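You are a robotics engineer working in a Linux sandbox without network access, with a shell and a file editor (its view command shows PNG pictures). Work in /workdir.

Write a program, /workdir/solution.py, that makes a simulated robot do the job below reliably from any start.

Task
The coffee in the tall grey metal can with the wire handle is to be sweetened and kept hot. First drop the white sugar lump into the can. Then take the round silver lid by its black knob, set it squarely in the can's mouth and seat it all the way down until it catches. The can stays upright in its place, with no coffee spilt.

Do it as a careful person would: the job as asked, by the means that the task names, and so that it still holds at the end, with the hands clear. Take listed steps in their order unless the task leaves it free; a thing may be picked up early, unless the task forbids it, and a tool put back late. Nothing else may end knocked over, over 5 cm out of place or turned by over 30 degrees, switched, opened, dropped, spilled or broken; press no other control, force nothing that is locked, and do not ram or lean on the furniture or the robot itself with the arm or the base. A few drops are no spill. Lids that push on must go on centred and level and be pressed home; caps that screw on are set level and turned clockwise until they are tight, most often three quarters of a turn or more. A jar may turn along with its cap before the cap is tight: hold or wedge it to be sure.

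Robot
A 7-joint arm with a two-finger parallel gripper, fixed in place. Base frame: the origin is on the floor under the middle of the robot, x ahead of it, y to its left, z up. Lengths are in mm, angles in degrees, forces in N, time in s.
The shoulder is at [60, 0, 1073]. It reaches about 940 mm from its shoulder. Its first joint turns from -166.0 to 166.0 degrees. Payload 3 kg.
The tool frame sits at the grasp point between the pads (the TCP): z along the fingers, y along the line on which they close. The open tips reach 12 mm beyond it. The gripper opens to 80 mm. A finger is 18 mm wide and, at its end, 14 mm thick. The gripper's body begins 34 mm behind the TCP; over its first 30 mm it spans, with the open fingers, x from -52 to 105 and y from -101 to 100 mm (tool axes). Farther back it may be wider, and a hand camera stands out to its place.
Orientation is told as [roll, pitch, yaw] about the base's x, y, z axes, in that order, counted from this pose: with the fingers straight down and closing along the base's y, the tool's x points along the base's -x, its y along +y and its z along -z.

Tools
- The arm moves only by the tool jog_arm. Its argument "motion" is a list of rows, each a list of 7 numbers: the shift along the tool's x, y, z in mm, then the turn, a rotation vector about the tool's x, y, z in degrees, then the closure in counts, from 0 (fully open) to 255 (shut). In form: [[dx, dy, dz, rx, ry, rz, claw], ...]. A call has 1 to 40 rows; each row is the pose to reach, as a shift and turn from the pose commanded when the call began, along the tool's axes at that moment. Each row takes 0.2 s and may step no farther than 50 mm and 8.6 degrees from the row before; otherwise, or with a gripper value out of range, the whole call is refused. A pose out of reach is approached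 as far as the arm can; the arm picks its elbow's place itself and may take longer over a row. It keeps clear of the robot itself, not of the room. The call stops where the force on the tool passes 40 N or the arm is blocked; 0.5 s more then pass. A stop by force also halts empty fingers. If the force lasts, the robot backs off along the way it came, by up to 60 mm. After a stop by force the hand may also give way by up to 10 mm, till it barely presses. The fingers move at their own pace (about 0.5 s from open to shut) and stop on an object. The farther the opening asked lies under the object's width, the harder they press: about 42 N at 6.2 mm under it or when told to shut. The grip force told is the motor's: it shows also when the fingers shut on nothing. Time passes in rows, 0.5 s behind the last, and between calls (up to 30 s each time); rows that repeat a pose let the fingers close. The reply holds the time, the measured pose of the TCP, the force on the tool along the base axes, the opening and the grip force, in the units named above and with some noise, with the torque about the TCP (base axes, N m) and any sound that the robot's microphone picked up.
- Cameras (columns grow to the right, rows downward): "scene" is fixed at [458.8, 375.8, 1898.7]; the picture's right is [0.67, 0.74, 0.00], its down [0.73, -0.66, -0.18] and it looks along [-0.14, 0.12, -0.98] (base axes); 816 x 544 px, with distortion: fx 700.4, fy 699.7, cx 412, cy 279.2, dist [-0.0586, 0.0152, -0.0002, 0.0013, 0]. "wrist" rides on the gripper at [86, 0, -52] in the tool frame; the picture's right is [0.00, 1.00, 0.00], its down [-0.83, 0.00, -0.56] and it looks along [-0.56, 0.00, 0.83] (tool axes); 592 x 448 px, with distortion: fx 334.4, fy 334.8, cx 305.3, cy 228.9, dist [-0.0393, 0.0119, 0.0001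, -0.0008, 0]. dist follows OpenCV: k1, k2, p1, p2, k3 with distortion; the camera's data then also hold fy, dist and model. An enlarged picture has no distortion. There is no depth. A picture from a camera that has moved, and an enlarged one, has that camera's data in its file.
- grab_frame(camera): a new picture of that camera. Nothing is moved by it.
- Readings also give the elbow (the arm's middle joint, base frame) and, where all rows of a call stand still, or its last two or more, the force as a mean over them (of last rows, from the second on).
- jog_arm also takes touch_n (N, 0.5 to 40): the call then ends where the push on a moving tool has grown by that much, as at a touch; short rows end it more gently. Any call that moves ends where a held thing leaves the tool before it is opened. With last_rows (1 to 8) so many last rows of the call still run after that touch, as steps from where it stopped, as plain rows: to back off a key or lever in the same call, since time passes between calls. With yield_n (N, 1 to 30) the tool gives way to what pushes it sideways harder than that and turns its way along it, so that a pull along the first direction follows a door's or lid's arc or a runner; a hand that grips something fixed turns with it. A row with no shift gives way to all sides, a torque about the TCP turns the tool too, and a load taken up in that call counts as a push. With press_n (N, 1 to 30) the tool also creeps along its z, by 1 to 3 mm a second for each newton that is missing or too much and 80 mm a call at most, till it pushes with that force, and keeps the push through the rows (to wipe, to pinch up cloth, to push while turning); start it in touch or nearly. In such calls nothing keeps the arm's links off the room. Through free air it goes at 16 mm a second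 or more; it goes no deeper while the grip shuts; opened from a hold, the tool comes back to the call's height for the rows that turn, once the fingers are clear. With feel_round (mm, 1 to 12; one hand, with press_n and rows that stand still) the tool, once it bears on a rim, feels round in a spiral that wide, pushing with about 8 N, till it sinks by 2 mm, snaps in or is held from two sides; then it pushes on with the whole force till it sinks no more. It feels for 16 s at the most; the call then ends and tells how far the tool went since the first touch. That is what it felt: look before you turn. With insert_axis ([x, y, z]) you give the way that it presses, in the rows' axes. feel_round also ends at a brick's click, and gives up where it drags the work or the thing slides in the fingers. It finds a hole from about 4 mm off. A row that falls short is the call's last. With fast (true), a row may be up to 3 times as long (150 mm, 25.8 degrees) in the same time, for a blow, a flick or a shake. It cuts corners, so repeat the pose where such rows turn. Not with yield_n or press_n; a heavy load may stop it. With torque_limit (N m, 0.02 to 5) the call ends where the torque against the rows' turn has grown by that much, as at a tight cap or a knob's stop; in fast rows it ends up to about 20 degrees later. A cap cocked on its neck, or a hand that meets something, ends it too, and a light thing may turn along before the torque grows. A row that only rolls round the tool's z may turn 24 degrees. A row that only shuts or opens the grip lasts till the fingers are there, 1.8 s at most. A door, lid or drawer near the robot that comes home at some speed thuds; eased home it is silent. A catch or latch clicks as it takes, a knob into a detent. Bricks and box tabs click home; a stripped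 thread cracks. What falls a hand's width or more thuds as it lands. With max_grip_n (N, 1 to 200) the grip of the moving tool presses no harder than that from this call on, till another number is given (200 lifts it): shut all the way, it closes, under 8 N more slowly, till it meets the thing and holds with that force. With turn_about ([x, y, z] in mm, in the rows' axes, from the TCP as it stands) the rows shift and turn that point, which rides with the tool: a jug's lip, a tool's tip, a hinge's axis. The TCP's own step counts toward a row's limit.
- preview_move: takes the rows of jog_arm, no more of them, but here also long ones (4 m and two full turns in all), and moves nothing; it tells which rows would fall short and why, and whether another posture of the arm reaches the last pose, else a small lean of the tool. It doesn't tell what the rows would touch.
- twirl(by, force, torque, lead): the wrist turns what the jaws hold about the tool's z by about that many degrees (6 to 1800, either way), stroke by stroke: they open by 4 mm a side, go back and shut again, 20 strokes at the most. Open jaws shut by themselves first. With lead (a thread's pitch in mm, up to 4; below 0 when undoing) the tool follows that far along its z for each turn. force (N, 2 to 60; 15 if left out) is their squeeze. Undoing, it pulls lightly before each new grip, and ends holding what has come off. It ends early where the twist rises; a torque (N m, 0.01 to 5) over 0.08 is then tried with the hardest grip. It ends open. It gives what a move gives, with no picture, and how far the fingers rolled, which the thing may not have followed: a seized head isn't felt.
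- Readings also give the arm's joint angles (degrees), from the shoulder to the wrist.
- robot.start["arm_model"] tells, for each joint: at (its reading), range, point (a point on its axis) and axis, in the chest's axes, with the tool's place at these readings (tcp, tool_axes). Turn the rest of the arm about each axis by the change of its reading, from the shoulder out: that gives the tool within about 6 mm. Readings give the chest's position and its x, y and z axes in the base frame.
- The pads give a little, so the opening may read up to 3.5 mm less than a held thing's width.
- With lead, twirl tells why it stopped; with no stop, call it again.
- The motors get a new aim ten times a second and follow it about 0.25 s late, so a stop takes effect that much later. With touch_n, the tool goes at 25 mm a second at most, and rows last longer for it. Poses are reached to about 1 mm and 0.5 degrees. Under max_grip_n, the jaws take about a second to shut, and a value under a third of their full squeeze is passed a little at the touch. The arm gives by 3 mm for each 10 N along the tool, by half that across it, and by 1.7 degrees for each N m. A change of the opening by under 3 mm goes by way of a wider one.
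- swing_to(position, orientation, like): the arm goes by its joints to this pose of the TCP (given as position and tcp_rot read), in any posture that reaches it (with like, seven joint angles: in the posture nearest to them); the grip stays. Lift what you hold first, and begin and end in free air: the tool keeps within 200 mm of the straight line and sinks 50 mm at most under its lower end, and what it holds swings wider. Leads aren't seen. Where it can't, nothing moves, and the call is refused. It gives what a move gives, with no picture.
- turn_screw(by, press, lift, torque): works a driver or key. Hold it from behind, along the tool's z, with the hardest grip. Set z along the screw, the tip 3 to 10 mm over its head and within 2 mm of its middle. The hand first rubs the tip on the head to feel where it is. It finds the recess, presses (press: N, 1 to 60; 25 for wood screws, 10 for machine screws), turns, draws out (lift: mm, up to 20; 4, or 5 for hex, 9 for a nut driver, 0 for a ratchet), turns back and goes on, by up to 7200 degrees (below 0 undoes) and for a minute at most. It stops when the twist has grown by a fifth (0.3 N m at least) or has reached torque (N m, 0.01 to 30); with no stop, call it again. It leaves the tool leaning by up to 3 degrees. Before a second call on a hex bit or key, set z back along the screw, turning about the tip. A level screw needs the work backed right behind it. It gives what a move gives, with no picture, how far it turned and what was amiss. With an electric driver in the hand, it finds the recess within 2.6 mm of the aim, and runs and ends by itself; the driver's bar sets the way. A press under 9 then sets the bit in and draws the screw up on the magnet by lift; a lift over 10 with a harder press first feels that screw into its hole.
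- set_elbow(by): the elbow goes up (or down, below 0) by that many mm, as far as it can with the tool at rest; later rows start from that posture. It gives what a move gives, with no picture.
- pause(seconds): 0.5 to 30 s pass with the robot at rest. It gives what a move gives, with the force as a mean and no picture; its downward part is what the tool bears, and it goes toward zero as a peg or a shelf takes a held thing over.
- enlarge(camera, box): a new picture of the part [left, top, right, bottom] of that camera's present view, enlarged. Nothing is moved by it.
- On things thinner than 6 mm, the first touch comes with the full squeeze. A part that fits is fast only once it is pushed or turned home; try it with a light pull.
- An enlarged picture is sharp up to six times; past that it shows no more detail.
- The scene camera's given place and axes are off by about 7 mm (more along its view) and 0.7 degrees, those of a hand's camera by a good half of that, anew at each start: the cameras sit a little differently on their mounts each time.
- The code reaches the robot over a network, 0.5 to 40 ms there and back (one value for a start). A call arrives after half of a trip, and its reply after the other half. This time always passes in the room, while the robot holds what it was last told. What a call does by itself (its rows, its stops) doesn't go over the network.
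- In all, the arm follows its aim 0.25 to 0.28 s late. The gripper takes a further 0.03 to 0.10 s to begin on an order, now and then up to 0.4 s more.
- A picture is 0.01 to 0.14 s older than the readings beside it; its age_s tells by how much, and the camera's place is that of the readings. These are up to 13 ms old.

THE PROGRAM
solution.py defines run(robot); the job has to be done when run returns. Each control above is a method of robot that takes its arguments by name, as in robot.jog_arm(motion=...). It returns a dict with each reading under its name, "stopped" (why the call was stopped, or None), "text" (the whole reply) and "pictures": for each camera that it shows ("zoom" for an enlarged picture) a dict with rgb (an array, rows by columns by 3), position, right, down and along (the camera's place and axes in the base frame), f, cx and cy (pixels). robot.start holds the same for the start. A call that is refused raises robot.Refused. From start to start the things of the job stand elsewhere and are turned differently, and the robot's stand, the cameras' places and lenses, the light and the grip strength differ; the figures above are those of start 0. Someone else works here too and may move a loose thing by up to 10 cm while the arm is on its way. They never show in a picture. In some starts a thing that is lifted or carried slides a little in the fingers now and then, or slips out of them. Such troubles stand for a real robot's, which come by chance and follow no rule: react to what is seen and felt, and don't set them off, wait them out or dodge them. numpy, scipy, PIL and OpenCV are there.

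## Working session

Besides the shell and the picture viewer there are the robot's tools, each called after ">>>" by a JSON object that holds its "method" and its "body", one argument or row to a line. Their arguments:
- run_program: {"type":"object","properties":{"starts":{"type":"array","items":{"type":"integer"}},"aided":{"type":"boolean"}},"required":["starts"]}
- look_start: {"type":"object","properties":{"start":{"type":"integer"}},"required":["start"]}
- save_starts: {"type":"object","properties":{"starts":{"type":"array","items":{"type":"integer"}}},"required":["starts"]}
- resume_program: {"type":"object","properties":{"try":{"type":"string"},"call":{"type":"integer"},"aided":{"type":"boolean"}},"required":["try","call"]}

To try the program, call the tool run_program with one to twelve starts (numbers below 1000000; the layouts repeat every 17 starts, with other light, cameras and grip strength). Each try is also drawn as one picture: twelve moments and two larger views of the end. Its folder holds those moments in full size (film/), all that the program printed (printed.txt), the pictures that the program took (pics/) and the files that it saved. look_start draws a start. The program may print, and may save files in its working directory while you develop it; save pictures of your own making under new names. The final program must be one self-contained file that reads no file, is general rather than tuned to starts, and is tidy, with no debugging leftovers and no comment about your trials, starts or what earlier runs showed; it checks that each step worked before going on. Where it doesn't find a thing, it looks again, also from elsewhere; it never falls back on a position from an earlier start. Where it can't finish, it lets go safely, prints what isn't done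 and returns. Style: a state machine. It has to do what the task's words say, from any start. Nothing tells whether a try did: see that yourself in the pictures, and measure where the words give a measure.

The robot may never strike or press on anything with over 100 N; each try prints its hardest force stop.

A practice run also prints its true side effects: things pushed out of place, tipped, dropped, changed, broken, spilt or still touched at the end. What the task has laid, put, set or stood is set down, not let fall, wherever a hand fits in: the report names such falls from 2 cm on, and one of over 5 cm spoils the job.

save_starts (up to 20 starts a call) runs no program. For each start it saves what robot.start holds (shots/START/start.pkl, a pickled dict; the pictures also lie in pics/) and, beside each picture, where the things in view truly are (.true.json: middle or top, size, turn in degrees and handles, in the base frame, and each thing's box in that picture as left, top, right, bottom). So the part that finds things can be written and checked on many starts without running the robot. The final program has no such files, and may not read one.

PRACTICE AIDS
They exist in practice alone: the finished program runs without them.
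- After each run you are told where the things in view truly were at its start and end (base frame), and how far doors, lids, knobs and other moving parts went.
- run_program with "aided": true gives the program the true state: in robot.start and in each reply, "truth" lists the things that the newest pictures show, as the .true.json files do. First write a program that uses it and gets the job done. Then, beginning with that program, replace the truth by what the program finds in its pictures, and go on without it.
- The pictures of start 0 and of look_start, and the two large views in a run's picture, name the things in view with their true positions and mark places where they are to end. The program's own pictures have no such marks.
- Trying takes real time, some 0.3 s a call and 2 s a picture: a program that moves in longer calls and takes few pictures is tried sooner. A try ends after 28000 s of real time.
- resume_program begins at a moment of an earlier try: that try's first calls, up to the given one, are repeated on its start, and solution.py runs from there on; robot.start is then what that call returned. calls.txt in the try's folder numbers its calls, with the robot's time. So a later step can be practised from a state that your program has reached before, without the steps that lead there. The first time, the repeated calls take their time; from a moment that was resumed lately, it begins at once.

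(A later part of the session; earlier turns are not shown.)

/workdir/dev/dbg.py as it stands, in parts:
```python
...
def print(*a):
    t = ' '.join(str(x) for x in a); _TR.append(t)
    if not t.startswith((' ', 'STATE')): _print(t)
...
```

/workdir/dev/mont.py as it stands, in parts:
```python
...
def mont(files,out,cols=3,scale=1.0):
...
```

>>> {"method": "run_program", "body": {
  "starts": [60022,60023,60024,60025,60026,91001,182002,273003,364004,455005,546006,637007]
}}

```text
start 60022: the program ran to its end; ended at 93 s after 49 calls; force stops 0; side effects: none; picture: runs/041_start60022/film.png
truly, at the start (base frame, mm): sugar lump middle [155.0, 619.0, 857.0], turned -58.0 degrees; milk can middle [452.0, 441.0, 997.0], turned -135.0 degrees; milk can bail middle [519.0, 374.0, 1048.0], turned to -100.0 degrees (shut -100.0, open 0.0)
truly, at the end (base frame, mm): milk can middle [452.0, 441.0, 997.0], turned -135.0 degrees; milk can lid middle [452.0, 441.0, 1098.0], turned -162.0 degrees; milk can bail middle [519.0, 374.0, 1048.0], turned to -100.0 degrees (shut -100.0, open 0.0); medium ring knob middle [448.0, 264.0, 876.0], turned to 0.0 degrees (shut 0.0, open 170.0)
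truly, parts that move: milk can bail turns from -100 (shut) to 0 (open) degrees: -100 at the start, -100 to -100 on the way, -100 at the end; medium ring knob turns from 0 (shut) to 170 (open) degrees: 0 at the start, 0 to 0 on the way, 0 at the end; large ring knob turns from 0 (shut) to 170 (open) degrees: 0 at the start, 0 to 0 on the way, 0 at the end; wok ring knob turns from 0 (shut) to 170 (open) degrees: 0 at the start, 0 to 0 on the way, 0 at the end; simmer ring knob turns from 0 (shut) to 170 (open) degrees: 0 at the start, 0 to 0 on the way, 0 at the end; lighter button slides from 0 (shut) to 4 (open) mm: -0 at the start, -0 to -0 on the way, -0 at the end; crockery cupboard right drawer slides from 0 (shut) to 359 (open) mm: 0 at the start, 0 to 0 on the way, 0 at the end
Done: the sugar is in the coffee and the lid has caught.

start 60023: the program ran to its end; ended at 90 s after 47 calls; force stops 0; side effects: none; picture: runs/041_start60023/film.png
truly, at the start (base frame, mm): sugar lump middle [217.0, 730.0, 857.0], turned 19.0 degrees; milk can middle [452.0, 512.0, 997.0], turned -135.0 degrees
truly, at the end (base frame, mm): milk can middle [452.0, 512.0, 997.0], turned -135.0 degrees; milk can lid middle [452.0, 512.0, 1098.0], turned -157.0 degrees; milk can bail middle [520.0, 445.0, 1048.0], turned to -100.0 degrees (shut -100.0, open 0.0); medium ring knob middle [448.0, 335.0, 876.0], turned to 0.0 degrees (shut 0.0, open 170.0)
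truly, parts that move: milk can bail turns from -100 (shut) to 0 (open) degrees: -100 at the start, -100 to -100 on the way, -100 at the end; medium ring knob turns from 0 (shut) to 170 (open) degrees: 0 at the start, 0 to 0 on the way, 0 at the end; large ring knob turns from 0 (shut) to 170 (open) degrees: 0 at the start, 0 to 0 on the way, 0 at the end; wok ring knob turns from 0 (shut) to 170 (open) degrees: 0 at the start, 0 to 0 on the way, 0 at the end; lighter button slides from 0 (shut) to 4 (open) mm: -0 at the start, -0 to -0 on the way, -0 at the end; crockery cupboard right drawer slides from 0 (shut) to 359 (open) mm: 0 at the start, 0 to 0 on the way, 0 at the end
Done: the sugar is in the coffee and the lid has caught.

start 60024: the program ran to its end; ended at 97 s after 49 calls; force stops 0; side effects: none; picture: runs/041_start60024/film.png
truly, at the start (base frame, mm): sugar lump middle [288.0, 616.0, 857.0], turned 81.0 degrees; milk can middle [559.0, 477.0, 997.0], turned -135.0 degrees
truly, at the end (base frame, mm): milk can middle [558.0, 476.0, 997.0], turned -135.0 degrees; milk can lid middle [558.0, 476.0, 1098.0], turned -151.0 degrees; milk can bail middle [626.0, 410.0, 1048.0], turned to -100.0 degrees (shut -100.0, open 0.0)
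truly, parts that move: milk can bail turns from -100 (shut) to 0 (open) degrees: -100 at the start, -100 to -100 on the way, -100 at the end; medium ring knob turns from 0 (shut) to 170 (open) degrees: 0 at the start, 0 to 0 on the way, 0 at the end; large ring knob turns from 0 (shut) to 170 (open) degrees: 0 at the start, 0 to 0 on the way, 0 at the end; wok ring knob turns from 0 (shut) to 170 (open) degrees: 0 at the start, 0 to 0 on the way, 0 at the end; simmer ring knob turns from 0 (shut) to 170 (open) degrees: 0 at the start, 0 to 0 on the way, 0 at the end; lighter button slides from 0 (shut) to 4 (open) mm: -0 at the start, -0 to -0 on the way, -0 at the end; crockery cupboard right drawer slides from 0 (shut) to 359 (open) mm: 0 at the start, 0 to 0 on the way, 0 at the end
Done: the sugar is in the coffee and the lid has caught.

start 60025: the program ran to its end; ended at 92 s after 51 calls; force stops 0; side effects: none; picture: runs/041_start60025/film.png
truly, at the start (base frame, mm): sugar lump middle [240.0, 549.0, 857.0], turned -26.0 degrees; milk can middle [453.0, 512.0, 997.0], turned -135.0 degrees
truly, at the end (base frame, mm): milk can middle [453.0, 512.0, 997.0], turned -135.0 degrees; milk can lid middle [453.0, 512.0, 1098.0], turned -158.0 degrees; milk can bail middle [520.0, 445.0, 1048.0], turned to -100.0 degrees (shut -100.0, open 0.0); medium ring knob middle [448.0, 335.0, 876.0], turned to 0.0 degrees (shut 0.0, open 170.0)
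truly, parts that move: milk can bail turns from -100 (shut) to 0 (open) degrees: -100 at the start, -100 to -100 on the way, -100 at the end; medium ring knob turns from 0 (shut) to 170 (open) degrees: 0 at the start, 0 to 0 on the way, 0 at the end; large ring knob turns from 0 (shut) to 170 (open) degrees: 0 at the start, 0 to 0 on the way, 0 at the end; wok ring knob turns from 0 (shut) to 170 (open) degrees: 0 at the start, 0 to 0 on the way, 0 at the end; simmer ring knob turns from 0 (shut) to 170 (open) degrees: 0 at the start, 0 to 0 on the way, 0 at the end; lighter button slides from 0 (shut) to 4 (open) mm: -0 at the start, -0 to -0 on the way, -0 at the end; crockery cupboard right drawer slides from 0 (shut) to 359 (open) mm: 0 at the start, 0 to 0 on the way, 0 at the end; flask pump slides from 0 (shut) to 22 (open) mm: -0 at the start, -0 to -0 on the way, -0 at the end
Done: the sugar is in the coffee and the lid has caught.

start 60026: the program ran to its end; ended at 92 s after 51 calls; force stops 0; side effects: none; picture: runs/041_start60026/film.png
truly, at the start (base frame, mm): sugar lump middle [349.0, 557.0, 857.0], turned -61.0 degrees; milk can middle [523.0, 512.0, 997.0], turned -135.0 degrees
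truly, at the end (base frame, mm): milk can middle [522.0, 512.0, 997.0], turned -135.0 degrees; milk can lid middle [522.0, 512.0, 1098.0], turned -147.0 degrees; milk can bail middle [589.0, 445.0, 1048.0], turned to -100.0 degrees (shut -100.0, open 0.0); medium ring knob middle [519.0, 335.0, 876.0], turned to 0.0 degrees (shut 0.0, open 170.0)
truly, parts that move: milk can bail turns from -100 (shut) to 0 (open) degrees: -100 at the start, -100 to -100 on the way, -100 at the end; medium ring knob turns from 0 (shut) to 170 (open) degrees: 0 at the start, 0 to 0 on the way, 0 at the end; large ring knob turns from 0 (shut) to 170 (open) degrees: 0 at the start, 0 to 0 on the way, 0 at the end; wok ring knob turns from 0 (shut) to 170 (open) degrees: 0 at the start, 0 to 0 on the way, 0 at the end; simmer ring knob turns from 0 (shut) to 170 (open) degrees: 0 at the start, 0 to 0 on the way, 0 at the end; lighter button slides from 0 (shut) to 4 (open) mm: -0 at the start, -0 to -0 on the way, -0 at the end
Done: the sugar is in the coffee and the lid has caught.

start 91001: the program ran to its end; ended at 93 s after 50 calls; force stops 0; side effects: none; picture: runs/041_start91001/film.png
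truly, at the start (base frame, mm): sugar lump middle [238.0, 582.0, 857.0], turned -140.0 degrees; milk can middle [523.0, 512.0, 997.0], turned -135.0 degrees
truly, at the end (base frame, mm): milk can middle [523.0, 512.0, 997.0], turned -135.0 degrees; milk can lid middle [523.0, 512.0, 1098.0], turned -147.0 degrees; milk can bail middle [590.0, 445.0, 1048.0], turned to -100.0 degrees (shut -100.0, open 0.0); medium ring knob middle [519.0, 335.0, 876.0], turned to 0.0 degrees (shut 0.0, open 170.0)
truly, parts that move: milk can bail turns from -100 (shut) to 0 (open) degrees: -100 at the start, -100 to -100 on the way, -100 at the end; medium ring knob turns from 0 (shut) to 170 (open) degrees: 0 at the start, 0 to 0 on the way, 0 at the end; large ring knob turns from 0 (shut) to 170 (open) degrees: 0 at the start, 0 to 0 on the way, 0 at the end; wok ring knob turns from 0 (shut) to 170 (open) degrees: 0 at the start, 0 to 0 on the way, 0 at the end; lighter button slides from 0 (shut) to 4 (open) mm: -0 at the start, -0 to -0 on the way, -0 at the end; crockery cupboard right drawer slides from 0 (shut) to 359 (open) mm: 0 at the start, 0 to 0 on the way, 0 at the end; pot cupboard left door turns from 0 (shut) to 100 (open) degrees: 0 at the start, 0 to 0 on the way, 0 at the end; flask pump slides from 0 (shut) to 22 (open) mm: -0 at the start, -0 to -0 on the way, -0 at the end
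Done: the sugar is in the coffee and the lid has caught.

start 182002: the program ran to its end; ended at 94 s after 48 calls; force stops 0; side effects: none; picture: runs/041_start182002/film.png
truly, at the start (base frame, mm): sugar lump middle [238.0, 582.0, 857.0], turned -140.0 degrees; milk can middle [523.0, 512.0, 997.0], turned -135.0 degrees
truly, at the end (base frame, mm): milk can middle [523.0, 512.0, 997.0], turned -135.0 degrees; milk can lid middle [523.0, 512.0, 1098.0], turned -147.0 degrees; milk can bail middle [590.0, 445.0, 1048.0], turned to -100.0 degrees (shut -100.0, open 0.0); medium ring knob middle [519.0, 335.0, 876.0], turned to 0.0 degrees (shut 0.0, open 170.0)
truly, parts that move: milk can bail turns from -100 (shut) to 0 (open) degrees: -100 at the start, -100 to -100 on the way, -100 at the end; medium ring knob turns from 0 (shut) to 170 (open) degrees: 0 at the start, 0 to 0 on the way, 0 at the end; large ring knob turns from 0 (shut) to 170 (open) degrees: 0 at the start, 0 to 0 on the way, 0 at the end; wok ring knob turns from 0 (shut) to 170 (open) degrees: 0 at the start, 0 to 0 on the way, 0 at the end; simmer ring knob turns from 0 (shut) to 170 (open) degrees: 0 at the start, 0 to 0 on the way, 0 at the end; lighter button slides from 0 (shut) to 4 (open) mm: -0 at the start, -0 to -0 on the way, -0 at the end; crockery cupboard right drawer slides from 0 (shut) to 359 (open) mm: 0 at the start, 0 to 0 on the way, 0 at the end; pot cupboard left door turns from 0 (shut) to 100 (open) degrees: 0 at the start, 0 to 0 on the way, 0 at the end
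Done: the sugar is in the coffee and the lid has caught.

start 273003: the program ran to its end; ended at 94 s after 50 calls; force stops 0; side effects: none; picture: runs/041_start273003/film.png
truly, at the start (base frame, mm): sugar lump middle [238.0, 582.0, 857.0], turned -140.0 degrees; milk can middle [523.0, 512.0, 997.0], turned -135.0 degrees
truly, at the end (base frame, mm): milk can middle [523.0, 512.0, 997.0], turned -135.0 degrees; milk can lid middle [523.0, 512.0, 1098.0], turned -148.0 degrees; milk can bail middle [590.0, 445.0, 1048.0], turned to -100.0 degrees (shut -100.0, open 0.0); medium ring knob middle [519.0, 335.0, 876.0], turned to 0.0 degrees (shut 0.0, open 170.0)
truly, parts that move: milk can bail turns from -100 (shut) to 0 (open) degrees: -100 at the start, -100 to -100 on the way, -100 at the end; medium ring knob turns from 0 (shut) to 170 (open) degrees: 0 at the start, 0 to 0 on the way, 0 at the end; large ring knob turns from 0 (shut) to 170 (open) degrees: 0 at the start, 0 to 0 on the way, 0 at the end; wok ring knob turns from 0 (shut) to 170 (open) degrees: 0 at the start, 0 to 0 on the way, 0 at the end; simmer ring knob turns from 0 (shut) to 170 (open) degrees: 0 at the start, 0 to 0 on the way, 0 at the end; lighter button slides from 0 (shut) to 4 (open) mm: -0 at the start, -0 to -0 on the way, -0 at the end; crockery cupboard right drawer slides from 0 (shut) to 359 (open) mm: 0 at the start, 0 to 0 on the way, 0 at the end; pot cupboard left door turns from 0 (shut) to 100 (open) degrees: 0 at the start, 0 to 0 on the way, 0 at the end
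Done: the sugar is in the coffee and the lid has caught.

start 364004: the program ran to its end; ended at 91 s after 48 calls; force stops 0; side effects: none; picture: runs/041_start364004/film.png
truly, at the start (base frame, mm): sugar lump middle [238.0, 582.0, 857.0], turned -140.0 degrees; milk can middle [523.0, 512.0, 997.0], turned -135.0 degrees; milk can bail middle [590.0, 445.0, 1048.0], turned to -100.0 degrees (shut -100.0, open 0.0)
truly, at the end (base frame, mm): milk can middle [523.0, 512.0, 997.0], turned -135.0 degrees; milk can lid middle [523.0, 512.0, 1098.0], turned -147.0 degrees; milk can bail middle [590.0, 445.0, 1048.0], turned to -100.0 degrees (shut -100.0, open 0.0); medium ring knob middle [519.0, 335.0, 876.0], turned to 0.0 degrees (shut 0.0, open 170.0)
truly, parts that move: milk can bail turns from -100 (shut) to 0 (open) degrees: -100 at the start, -100 to -100 on the way, -100 at the end; medium ring knob turns from 0 (shut) to 170 (open) degrees: 0 at the start, 0 to 0 on the way, 0 at the end; large ring knob turns from 0 (shut) to 170 (open) degrees: 0 at the start, 0 to 0 on the way, 0 at the end; wok ring knob turns from 0 (shut) to 170 (open) degrees: 0 at the start, 0 to 0 on the way, 0 at the end; simmer ring knob turns from 0 (shut) to 170 (open) degrees: 0 at the start, 0 to 0 on the way, 0 at the end; lighter button slides from 0 (shut) to 4 (open) mm: -0 at the start, -0 to -0 on the way, -0 at the end; crockery cupboard right drawer slides from 0 (shut) to 359 (open) mm: 0 at the start, 0 to 0 on the way, 0 at the end; pot cupboard left door turns from 0 (shut) to 100 (open) degrees: 0 at the start, 0 to 0 on the way, 0 at the end
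Done: the sugar is in the coffee and the lid has caught.

start 455005: the program ran to its end; ended at 91 s after 48 calls; force stops 0; side effects: none; picture: runs/041_start455005/film.png
truly, at the start (base frame, mm): sugar lump middle [238.0, 582.0, 857.0], turned -140.0 degrees; milk can middle [523.0, 512.0, 997.0], turned -135.0 degrees
truly, at the end (base frame, mm): milk can middle [523.0, 512.0, 997.0], turned -135.0 degrees; milk can lid middle [523.0, 512.0, 1098.0], turned -146.0 degrees; milk can bail middle [590.0, 445.0, 1048.0], turned to -100.0 degrees (shut -100.0, open 0.0); medium ring knob middle [519.0, 335.0, 876.0], turned to 0.0 degrees (shut 0.0, open 170.0)
truly, parts that move: milk can bail turns from -100 (shut) to 0 (open) degrees: -100 at the start, -100 to -100 on the way, -100 at the end; medium ring knob turns from 0 (shut) to 170 (open) degrees: 0 at the start, 0 to 0 on the way, 0 at the end; large ring knob turns from 0 (shut) to 170 (open) degrees: 0 at the start, 0 to 0 on the way, 0 at the end; wok ring knob turns from 0 (shut) to 170 (open) degrees: 0 at the start, 0 to 0 on the way, 0 at the end; simmer ring knob turns from 0 (shut) to 170 (open) degrees: 0 at the start, 0 to 0 on the way, 0 at the end; lighter button slides from 0 (shut) to 4 (open) mm: -0 at the start, -0 to -0 on the way, -0 at the end; crockery cupboard right drawer slides from 0 (shut) to 359 (open) mm: 0 at the start, 0 to 0 on the way, 0 at the end; pot cupboard left door turns from 0 (shut) to 100 (open) degrees: 0 at the start, 0 to 0 on the way, 0 at the end
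Done: the sugar is in the coffee and the lid has caught.

start 546006: the program ran to its end; ended at 93 s after 49 calls; force stops 0; side effects: none; picture: runs/041_start546006/film.png
truly, at the start (base frame, mm): sugar lump middle [238.0, 582.0, 857.0], turned -140.0 degrees; milk can middle [523.0, 512.0, 997.0], turned -135.0 degrees
truly, at the end (base frame, mm): milk can middle [523.0, 511.0, 997.0], turned -135.0 degrees; milk can lid middle [523.0, 511.0, 1098.0], turned -147.0 degrees; milk can bail middle [590.0, 444.0, 1048.0], turned to -100.0 degrees (shut -100.0, open 0.0); medium ring knob middle [519.0, 335.0, 876.0], turned to 0.0 degrees (shut 0.0, open 170.0)
truly, parts that move: milk can bail turns from -100 (shut) to 0 (open) degrees: -100 at the start, -100 to -100 on the way, -100 at the end; medium ring knob turns from 0 (shut) to 170 (open) degrees: 0 at the start, 0 to 0 on the way, 0 at the end; large ring knob turns from 0 (shut) to 170 (open) degrees: 0 at the start, 0 to 0 on the way, 0 at the end; wok ring knob turns from 0 (shut) to 170 (open) degrees: 0 at the start, 0 to 0 on the way, 0 at the end; simmer ring knob turns from 0 (shut) to 170 (open) degrees: 0 at the start, 0 to 0 on the way, 0 at the end; lighter button slides from 0 (shut) to 4 (open) mm: -0 at the start, -0 to -0 on the way, -0 at the end; crockery cupboard right drawer slides from 0 (shut) to 359 (open) mm: 0 at the start, 0 to 0 on the way, 0 at the end; pot cupboard left door turns from 0 (shut) to 100 (open) degrees: 0 at the start, 0 to 0 on the way, 0 at the end
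Done: the sugar is in the coffee and the lid has caught.

start 637007: the program ran to its end; ended at 90 s after 47 calls; force stops 0; side effects: none; picture: runs/041_start637007/film.png
truly, at the start (base frame, mm): sugar lump middle [238.0, 582.0, 857.0], turned -140.0 degrees; milk can middle [523.0, 512.0, 997.0], turned -135.0 degrees
truly, at the end (base frame, mm): milk can middle [523.0, 512.0, 997.0], turned -135.0 degrees; milk can lid middle [523.0, 512.0, 1098.0], turned -147.0 degrees; milk can bail middle [590.0, 445.0, 1048.0], turned to -100.0 degrees (shut -100.0, open 0.0); medium ring knob middle [519.0, 335.0, 876.0], turned to 0.0 degrees (shut 0.0, open 170.0)
truly, parts that move: milk can bail turns from -100 (shut) to 0 (open) degrees: -100 at the start, -100 to -100 on the way, -100 at the end; medium ring knob turns from 0 (shut) to 170 (open) degrees: 0 at the start, 0 to 0 on the way, 0 at the end; large ring knob turns from 0 (shut) to 170 (open) degrees: 0 at the start, 0 to 0 on the way, 0 at the end; wok ring knob turns from 0 (shut) to 170 (open) degrees: 0 at the start, 0 to 0 on the way, 0 at the end; simmer ring knob turns from 0 (shut) to 170 (open) degrees: 0 at the start, 0 to 0 on the way, 0 at the end; lighter button slides from 0 (shut) to 4 (open) mm: -0 at the start, -0 to -0 on the way, -0 at the end; crockery cupboard right drawer slides from 0 (shut) to 359 (open) mm: 0 at the start, 0 to 0 on the way, 0 at the end; pot cupboard left door turns from 0 (shut) to 100 (open) degrees: 0 at the start, 0 to 0 on the way, 0 at the end
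Done: the sugar is in the coffee and the lid has caught.
```

```bash
cd /workdir && cmp solution.py dev/final_040.py && echo same && wc -l solution.py && ls runs | tail -30 && cat dev/mont.py && ls runs/$(ls runs | tail -1) runs/$(ls runs | tail -1)/film
```

```text
same
1279 solution.py
039_start10
039_start1007
039_start21
039_start27
039_start4
039_start50001
040_start60010
040_start60011
040_start60012
040_start60013
040_start60014
040_start60015
040_start60016
040_start60017
040_start60018
040_start60019
040_start60020
040_start60021
041_start182002
041_start273003
041_start364004
041_start455005
041_start546006
041_start60022
041_start60023
041_start60024
041_start60025
041_start60026
041_start637007
041_start91001
import sys
from PIL import Image, ImageDraw
def mont(files,out,cols=3,scale=1.0):
    ims=[Image.open(f).convert('RGB') for f in files]
    ims=[i.resize((int(i.width*scale),int(i.height*scale)),Image.LANCZOS) for i in ims]
    w=max(i.width for i in ims);h=max(i.height for i in ims)
    W=Image.new('RGB',(w*min(cols,len(ims)),h*((len(ims)+cols-1)//cols)))
    for k,i in enumerate(ims):
        ImageDraw.Draw(i).text((3,3),'/'.join(files[k].split('/')[-3:]),fill=(255,255,0))
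        W.paste(i,((k%cols)*w,(k//cols)*h))
    W.save(out)
if __name__=='__main__':
    mont(sys.argv[3:],'/workdir/pics/t.png',int(sys.argv[1]),float(sys.argv[2]))
runs/041_start91001:
calls.txt
film
film.png
pics
printed.txt
solution.py

runs/041_start91001/film:
00_0s.png
01_6s.png
02_15s.png
03_35s.png
04_42s.png
05_47s.png
06_54s.png
07_66s.png
08_71s.png
09_84s.png
10_90s.png
11_93s.png
```

```bash
cd /workdir && sed -n 1,140p solution.py; grep -n -i -E "truth|open\(|imwrite|debug|trial|start [0-9]|earlier" solution.py
```

```text
"""Drop the sugar lump into the coffee can, then press the lid onto the can.

The scene camera tells roughly where things are. The wrist camera, whose
mount is calibrated on the can's rim, measures each thing right before it is
used. Lengths are in mm, angles in degrees, forces in N; base frame.
"""
import itertools
import math
from collections import Counter, namedtuple

import cv2
import numpy as np
from scipy import ndimage
from scipy.optimize import least_squares
from scipy.spatial.transform import Rotation

# The things. The lid's place is the middle of its knob's widest ring, the can's
# is the middle of its rim, and the lump's is its own middle.
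LID_R = 47.5
KNOB_R = 11.5
STEM_R = 4.8
STEM_DROP = 14.8        # from the lid's place down to the foot of the knob's stem,
EDGE_DROP = 20.0        # to the lid's upper edge,
LID_DROP = 26.0         # and to its underside
RIM_R = 43.5
CAN_R = 62.0
CAN_HEIGHT = 170.0
LUMP_WIDTH = 18.0
LUMP_HEIGHT = 14.0

# The heights within which a worktop is searched.
WORKTOP_RANGE = (730.0, 970.0)

UP = np.array([0.0, 0.0, 1.0])
FINGERS_DOWN = np.diag([-1.0, 1.0, -1.0])


# ------------------------------------------------------------------ geometry

def turn(rotvec):
    return Rotation.from_rotvec(rotvec, degrees=True).as_matrix()


def heading(angle):
    return np.array([math.cos(math.radians(angle)), math.sin(math.radians(angle)), 0.0])


def circle(radius, count=48):
    angles = np.arange(count) * 2 * np.pi / count
    return radius * np.c_[np.cos(angles), np.sin(angles), np.zeros(count)]


def drum(top, radius, height):
    """Points on both edges of an upright cylinder."""
    return top + np.r_[circle(radius), circle(radius) - height * UP]


def at_height(point, z):
    return np.array([point[0], point[1], z], float)


def apart(a, b):
    """The horizontal distance between two points."""
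    return math.hypot(a[0] - b[0], a[1] - b[1])


def tool_axes(yaw, pitch=0.0):
    """Fingers down; the wrist camera looks towards yaw, and pitch raises its gaze."""
    return turn(yaw * UP) @ turn([0.0, -pitch, 0.0]) @ FINGERS_DOWN


def angle_between(a, b):
    return math.degrees(Rotation.from_matrix(a.T @ b).magnitude())


# ------------------------------------------------------------------ pictures

class View:
    """A picture with its camera; mount is a correction (shift, turn) in camera axes."""

    def __init__(self, picture, mount=np.zeros(6)):
        self.picture = picture
        self.rgb = np.asarray(picture["rgb"], np.float32)
        self.grey = self.rgb.mean(2)
        self.focal = np.array([picture["f"], picture.get("fy", picture["f"])])
        self.middle = np.array([picture["cx"], picture["cy"]])
        self.dist = np.array(picture.get("dist", np.zeros(5)), float)
        self.given_position = np.array(picture["position"], float)
        axes = np.array([picture["right"], picture["down"], picture["along"]], float).T
        self.given_axes = Rotation.from_matrix(axes).as_matrix()
        self.remount(mount)

    def remount(self, mount):
        self.position = self.given_position + self.given_axes @ mount[:3]
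        self.axes = self.given_axes @ turn(mount[3:])

    def project(self, points):
        """Pixels of points; those far outside the view get a place off the picture."""
        local = (np.asarray(points, float) - self.position) @ self.axes
        depth = np.maximum(local[..., 2], 1e-3)
        x = np.clip(local[..., 0] / depth, -2, 2)
        y = np.clip(local[..., 1] / depth, -2, 2)
        k1, k2, p1, p2, k3 = self.dist
        r2 = x * x + y * y
        gain = 1 + r2 * (k1 + r2 * (k2 + r2 * k3))
        u = x * gain + 2 * p1 * x * y + p2 * (r2 + 2 * x * x)
        v = y * gain + 2 * p2 * x * y + p1 * (r2 + 2 * y * y)
        return np.stack([u, v], -1) * self.focal + self.middle

    def pixels(self, uv):
        """Grey values at pixels, NaN where covered or outside the picture."""
        return ndimage.map_coordinates(self.grey, [uv[..., 1], uv[..., 0]], order=1, cval=np.nan)

    def shade(self, points):
        return self.pixels(self.project(points))

    def cover(self, points):
        """Blanks the part of the picture that a convex body with these corners hides."""
        mask = np.zeros(self.grey.shape, np.uint8)
        cv2.fillConvexPoly(mask, cv2.convexHull(np.round(self.project(points)).astype(np.int32)), 1)
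        self.grey[mask > 0] = np.nan

    def along_ray(self, point, z):
        """The point at height z that is seen in the same place as the given one."""
        ray = point - self.position
        return self.position + ray * (z - self.position[2]) / ray[2]

    def slant(self, point):
        """How far the line of sight to a point runs sideways for each mm that it falls."""
        return apart(point, self.position) / (self.position[2] - point[2])

    def pixel_size(self, point):
        return np.linalg.norm(point - self.position) / self.focal[0]


class Plan:
    """A view redrawn to scale as if seen from above, true for the height of centre."""

    def __init__(self, view, centre, half, step):
        offsets = np.arange(-half, half + step / 2, step)
180:            trial = max(((score(best[1] + m), best[1] + m) for m in moves), key=lambda t: t[0])
181:            if trial[0] <= best[0]:
183:            best = trial
722:        """Its pose, if it is still within reach (mm) of an earlier fit."""
764:        """Its pose, if it is still within reach (mm) of an earlier fit."""
815:        self.repeats = 0            # earlier visits to the present state with this thing
```

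```bash
cd /workdir && for d in runs/040_* runs/041_*; do cmp -s $d/solution.py solution.py && s=same || s=DIFF; echo "$d $s | $(tail -2 $d/printed.txt | tr '\n' ' ' | cut -c1-160)"; done
python3 - <<'E'
import sys,glob
sys.path.insert(0,'dev')
from mont import mont
for r in ('040','041'):
    fs=[sorted(glob.glob(d+'/film/*.png'))[-1] for d in sorted(glob.glob(f'runs/{r}_*'))]
    from PIL import Image
    print(Image.open(fs[0]).size)
    mont(fs,f'pics/end_{r}.png',3,0.8)
E
```

```text
runs/040_start60010 same | Done: the sugar is in the coffee and the lid has caught. 
runs/040_start60011 same | Done: the sugar is in the coffee and the lid has caught. 
runs/040_start60012 same | Done: the sugar is in the coffee and the lid has caught. 
runs/040_start60013 same | Done: the sugar is in the coffee and the lid has caught. 
runs/040_start60014 same | Done: the sugar is in the coffee and the lid has caught. 
runs/040_start60015 same | Done: the sugar is in the coffee and the lid has caught. 
runs/040_start60016 same | Done: the sugar is in the coffee and the lid has caught. 
runs/040_start60017 same | Done: the sugar is in the coffee and the lid has caught. 
runs/040_start60018 same | Done: the sugar is in the coffee and the lid has caught. 
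runs/040_start60019 same | Done: the sugar is in the coffee and the lid has caught. 
runs/040_start60020 same | Done: the sugar is in the coffee and the lid has caught. 
runs/040_start60021 same | Done: the sugar is in the coffee and the lid has caught. 
runs/041_start182002 same | Done: the sugar is in the coffee and the lid has caught. 
runs/041_start273003 same | Done: the sugar is in the coffee and the lid has caught. 
runs/041_start364004 same | Done: the sugar is in the coffee and the lid has caught. 
runs/041_start455005 same | Done: the sugar is in the coffee and the lid has caught. 
runs/041_start546006 same | Done: the sugar is in the coffee and the lid has caught. 
runs/041_start60022 same | Done: the sugar is in the coffee and the lid has caught. 
runs/041_start60023 same | Done: the sugar is in the coffee and the lid has caught. 
runs/041_start60024 same | Done: the sugar is in the coffee and the lid has caught. 
runs/041_start60025 same | Done: the sugar is in the coffee and the lid has caught. 
runs/041_start60026 same | Done: the sugar is in the coffee and the lid has caught. 
runs/041_start637007 same | Done: the sugar is in the coffee and the lid has caught. 
runs/041_start91001 same | Done: the sugar is in the coffee and the lid has caught. 
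(640, 400)
(640, 400)
```

View /workdir/pics/end_040.png

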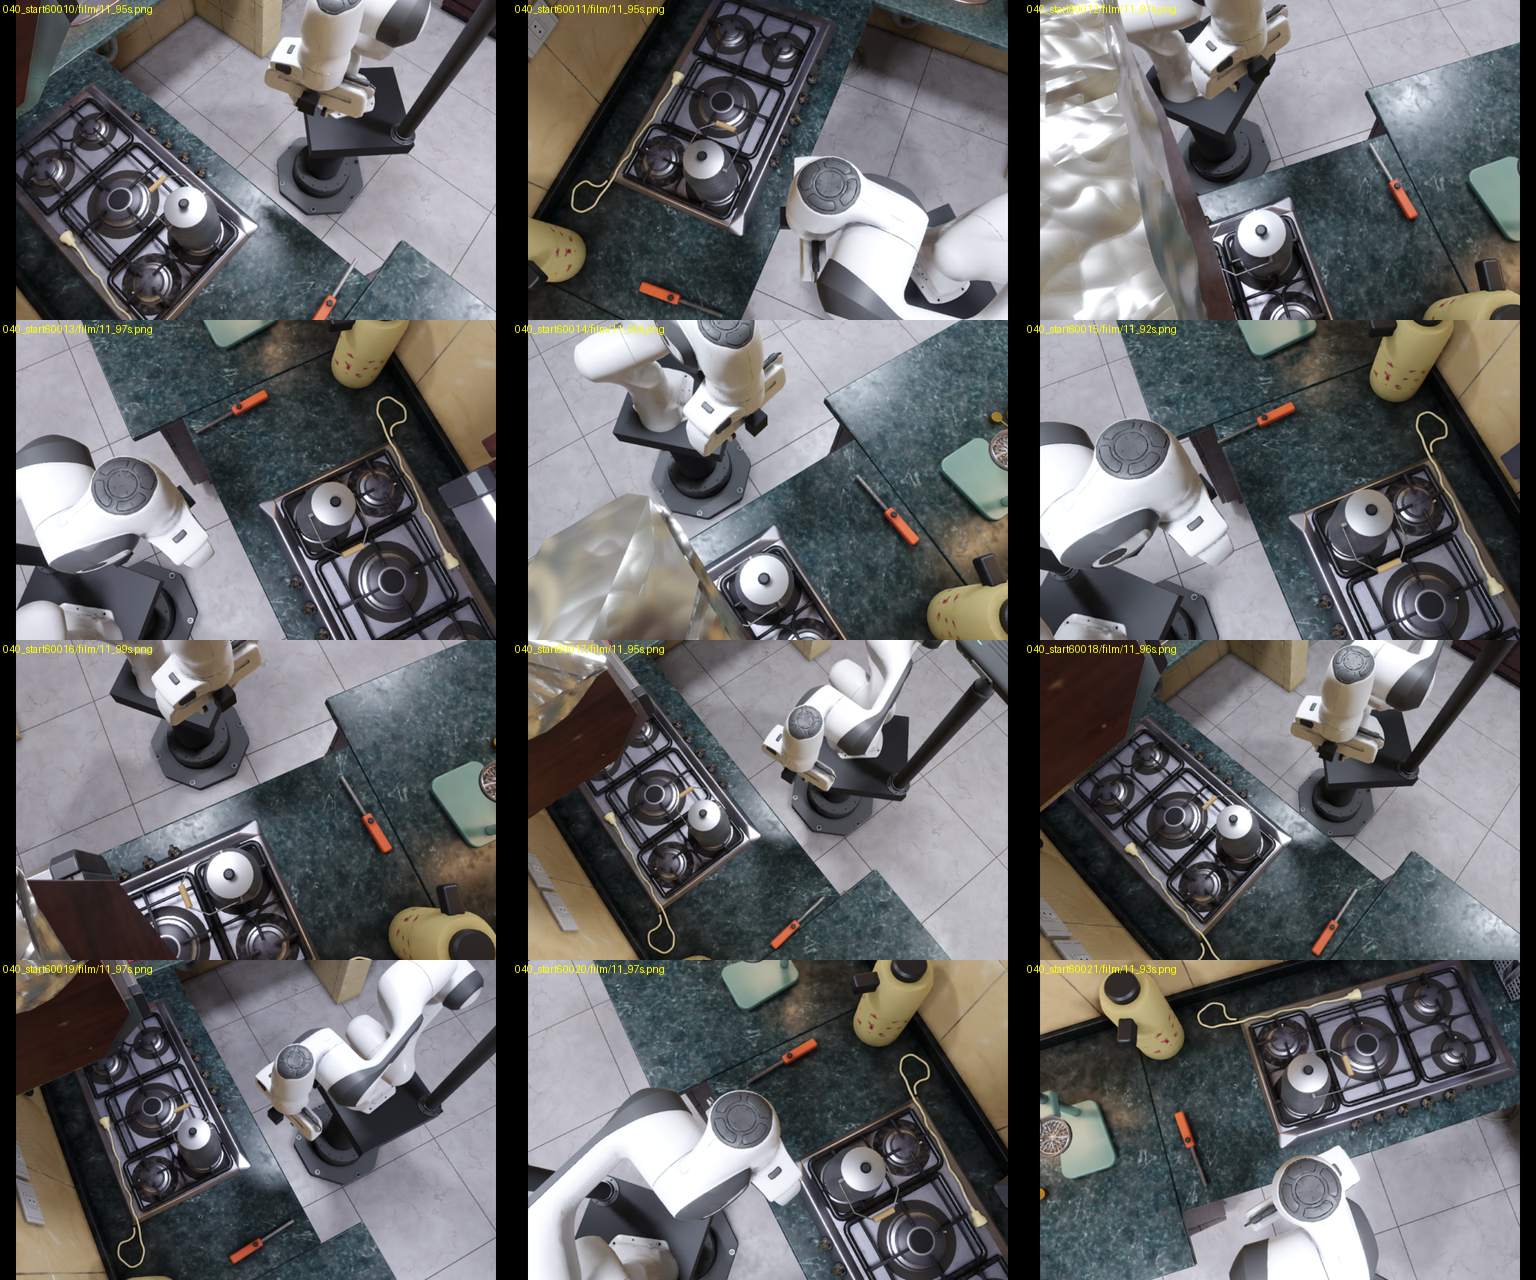

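View /workdir/pics/end_041.png

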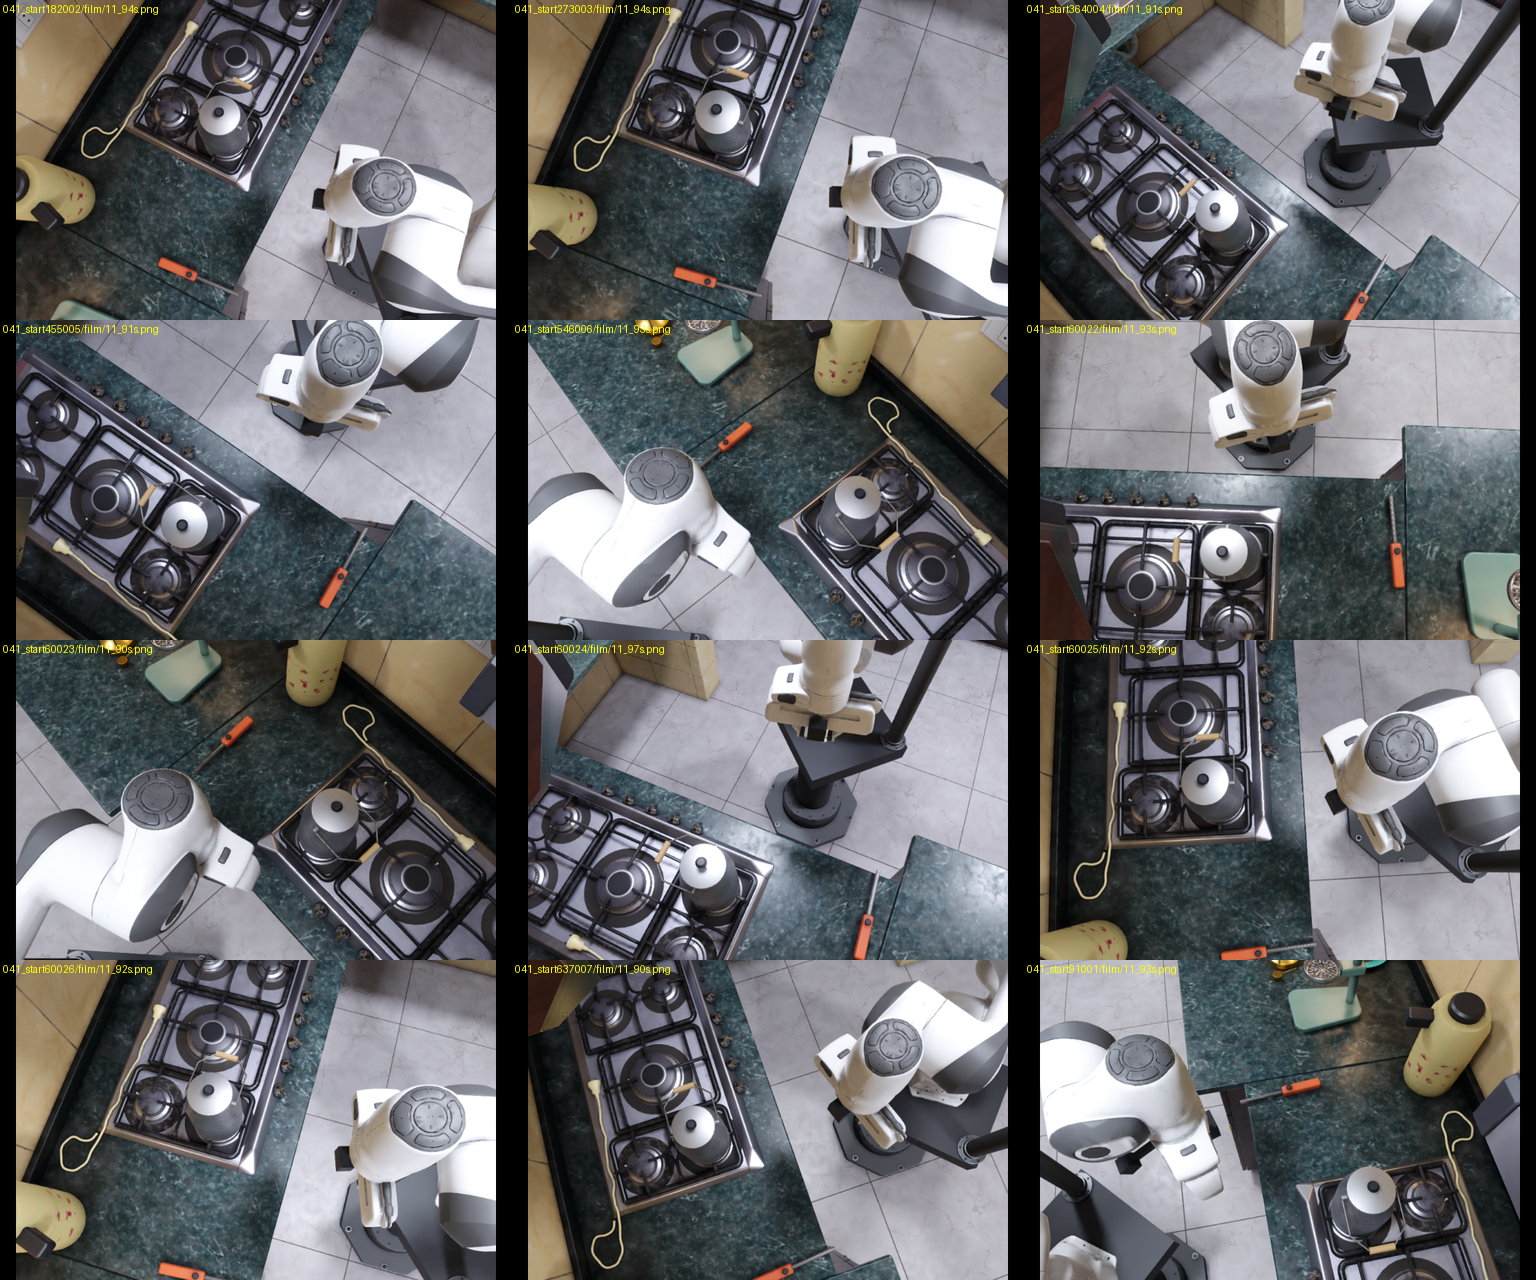

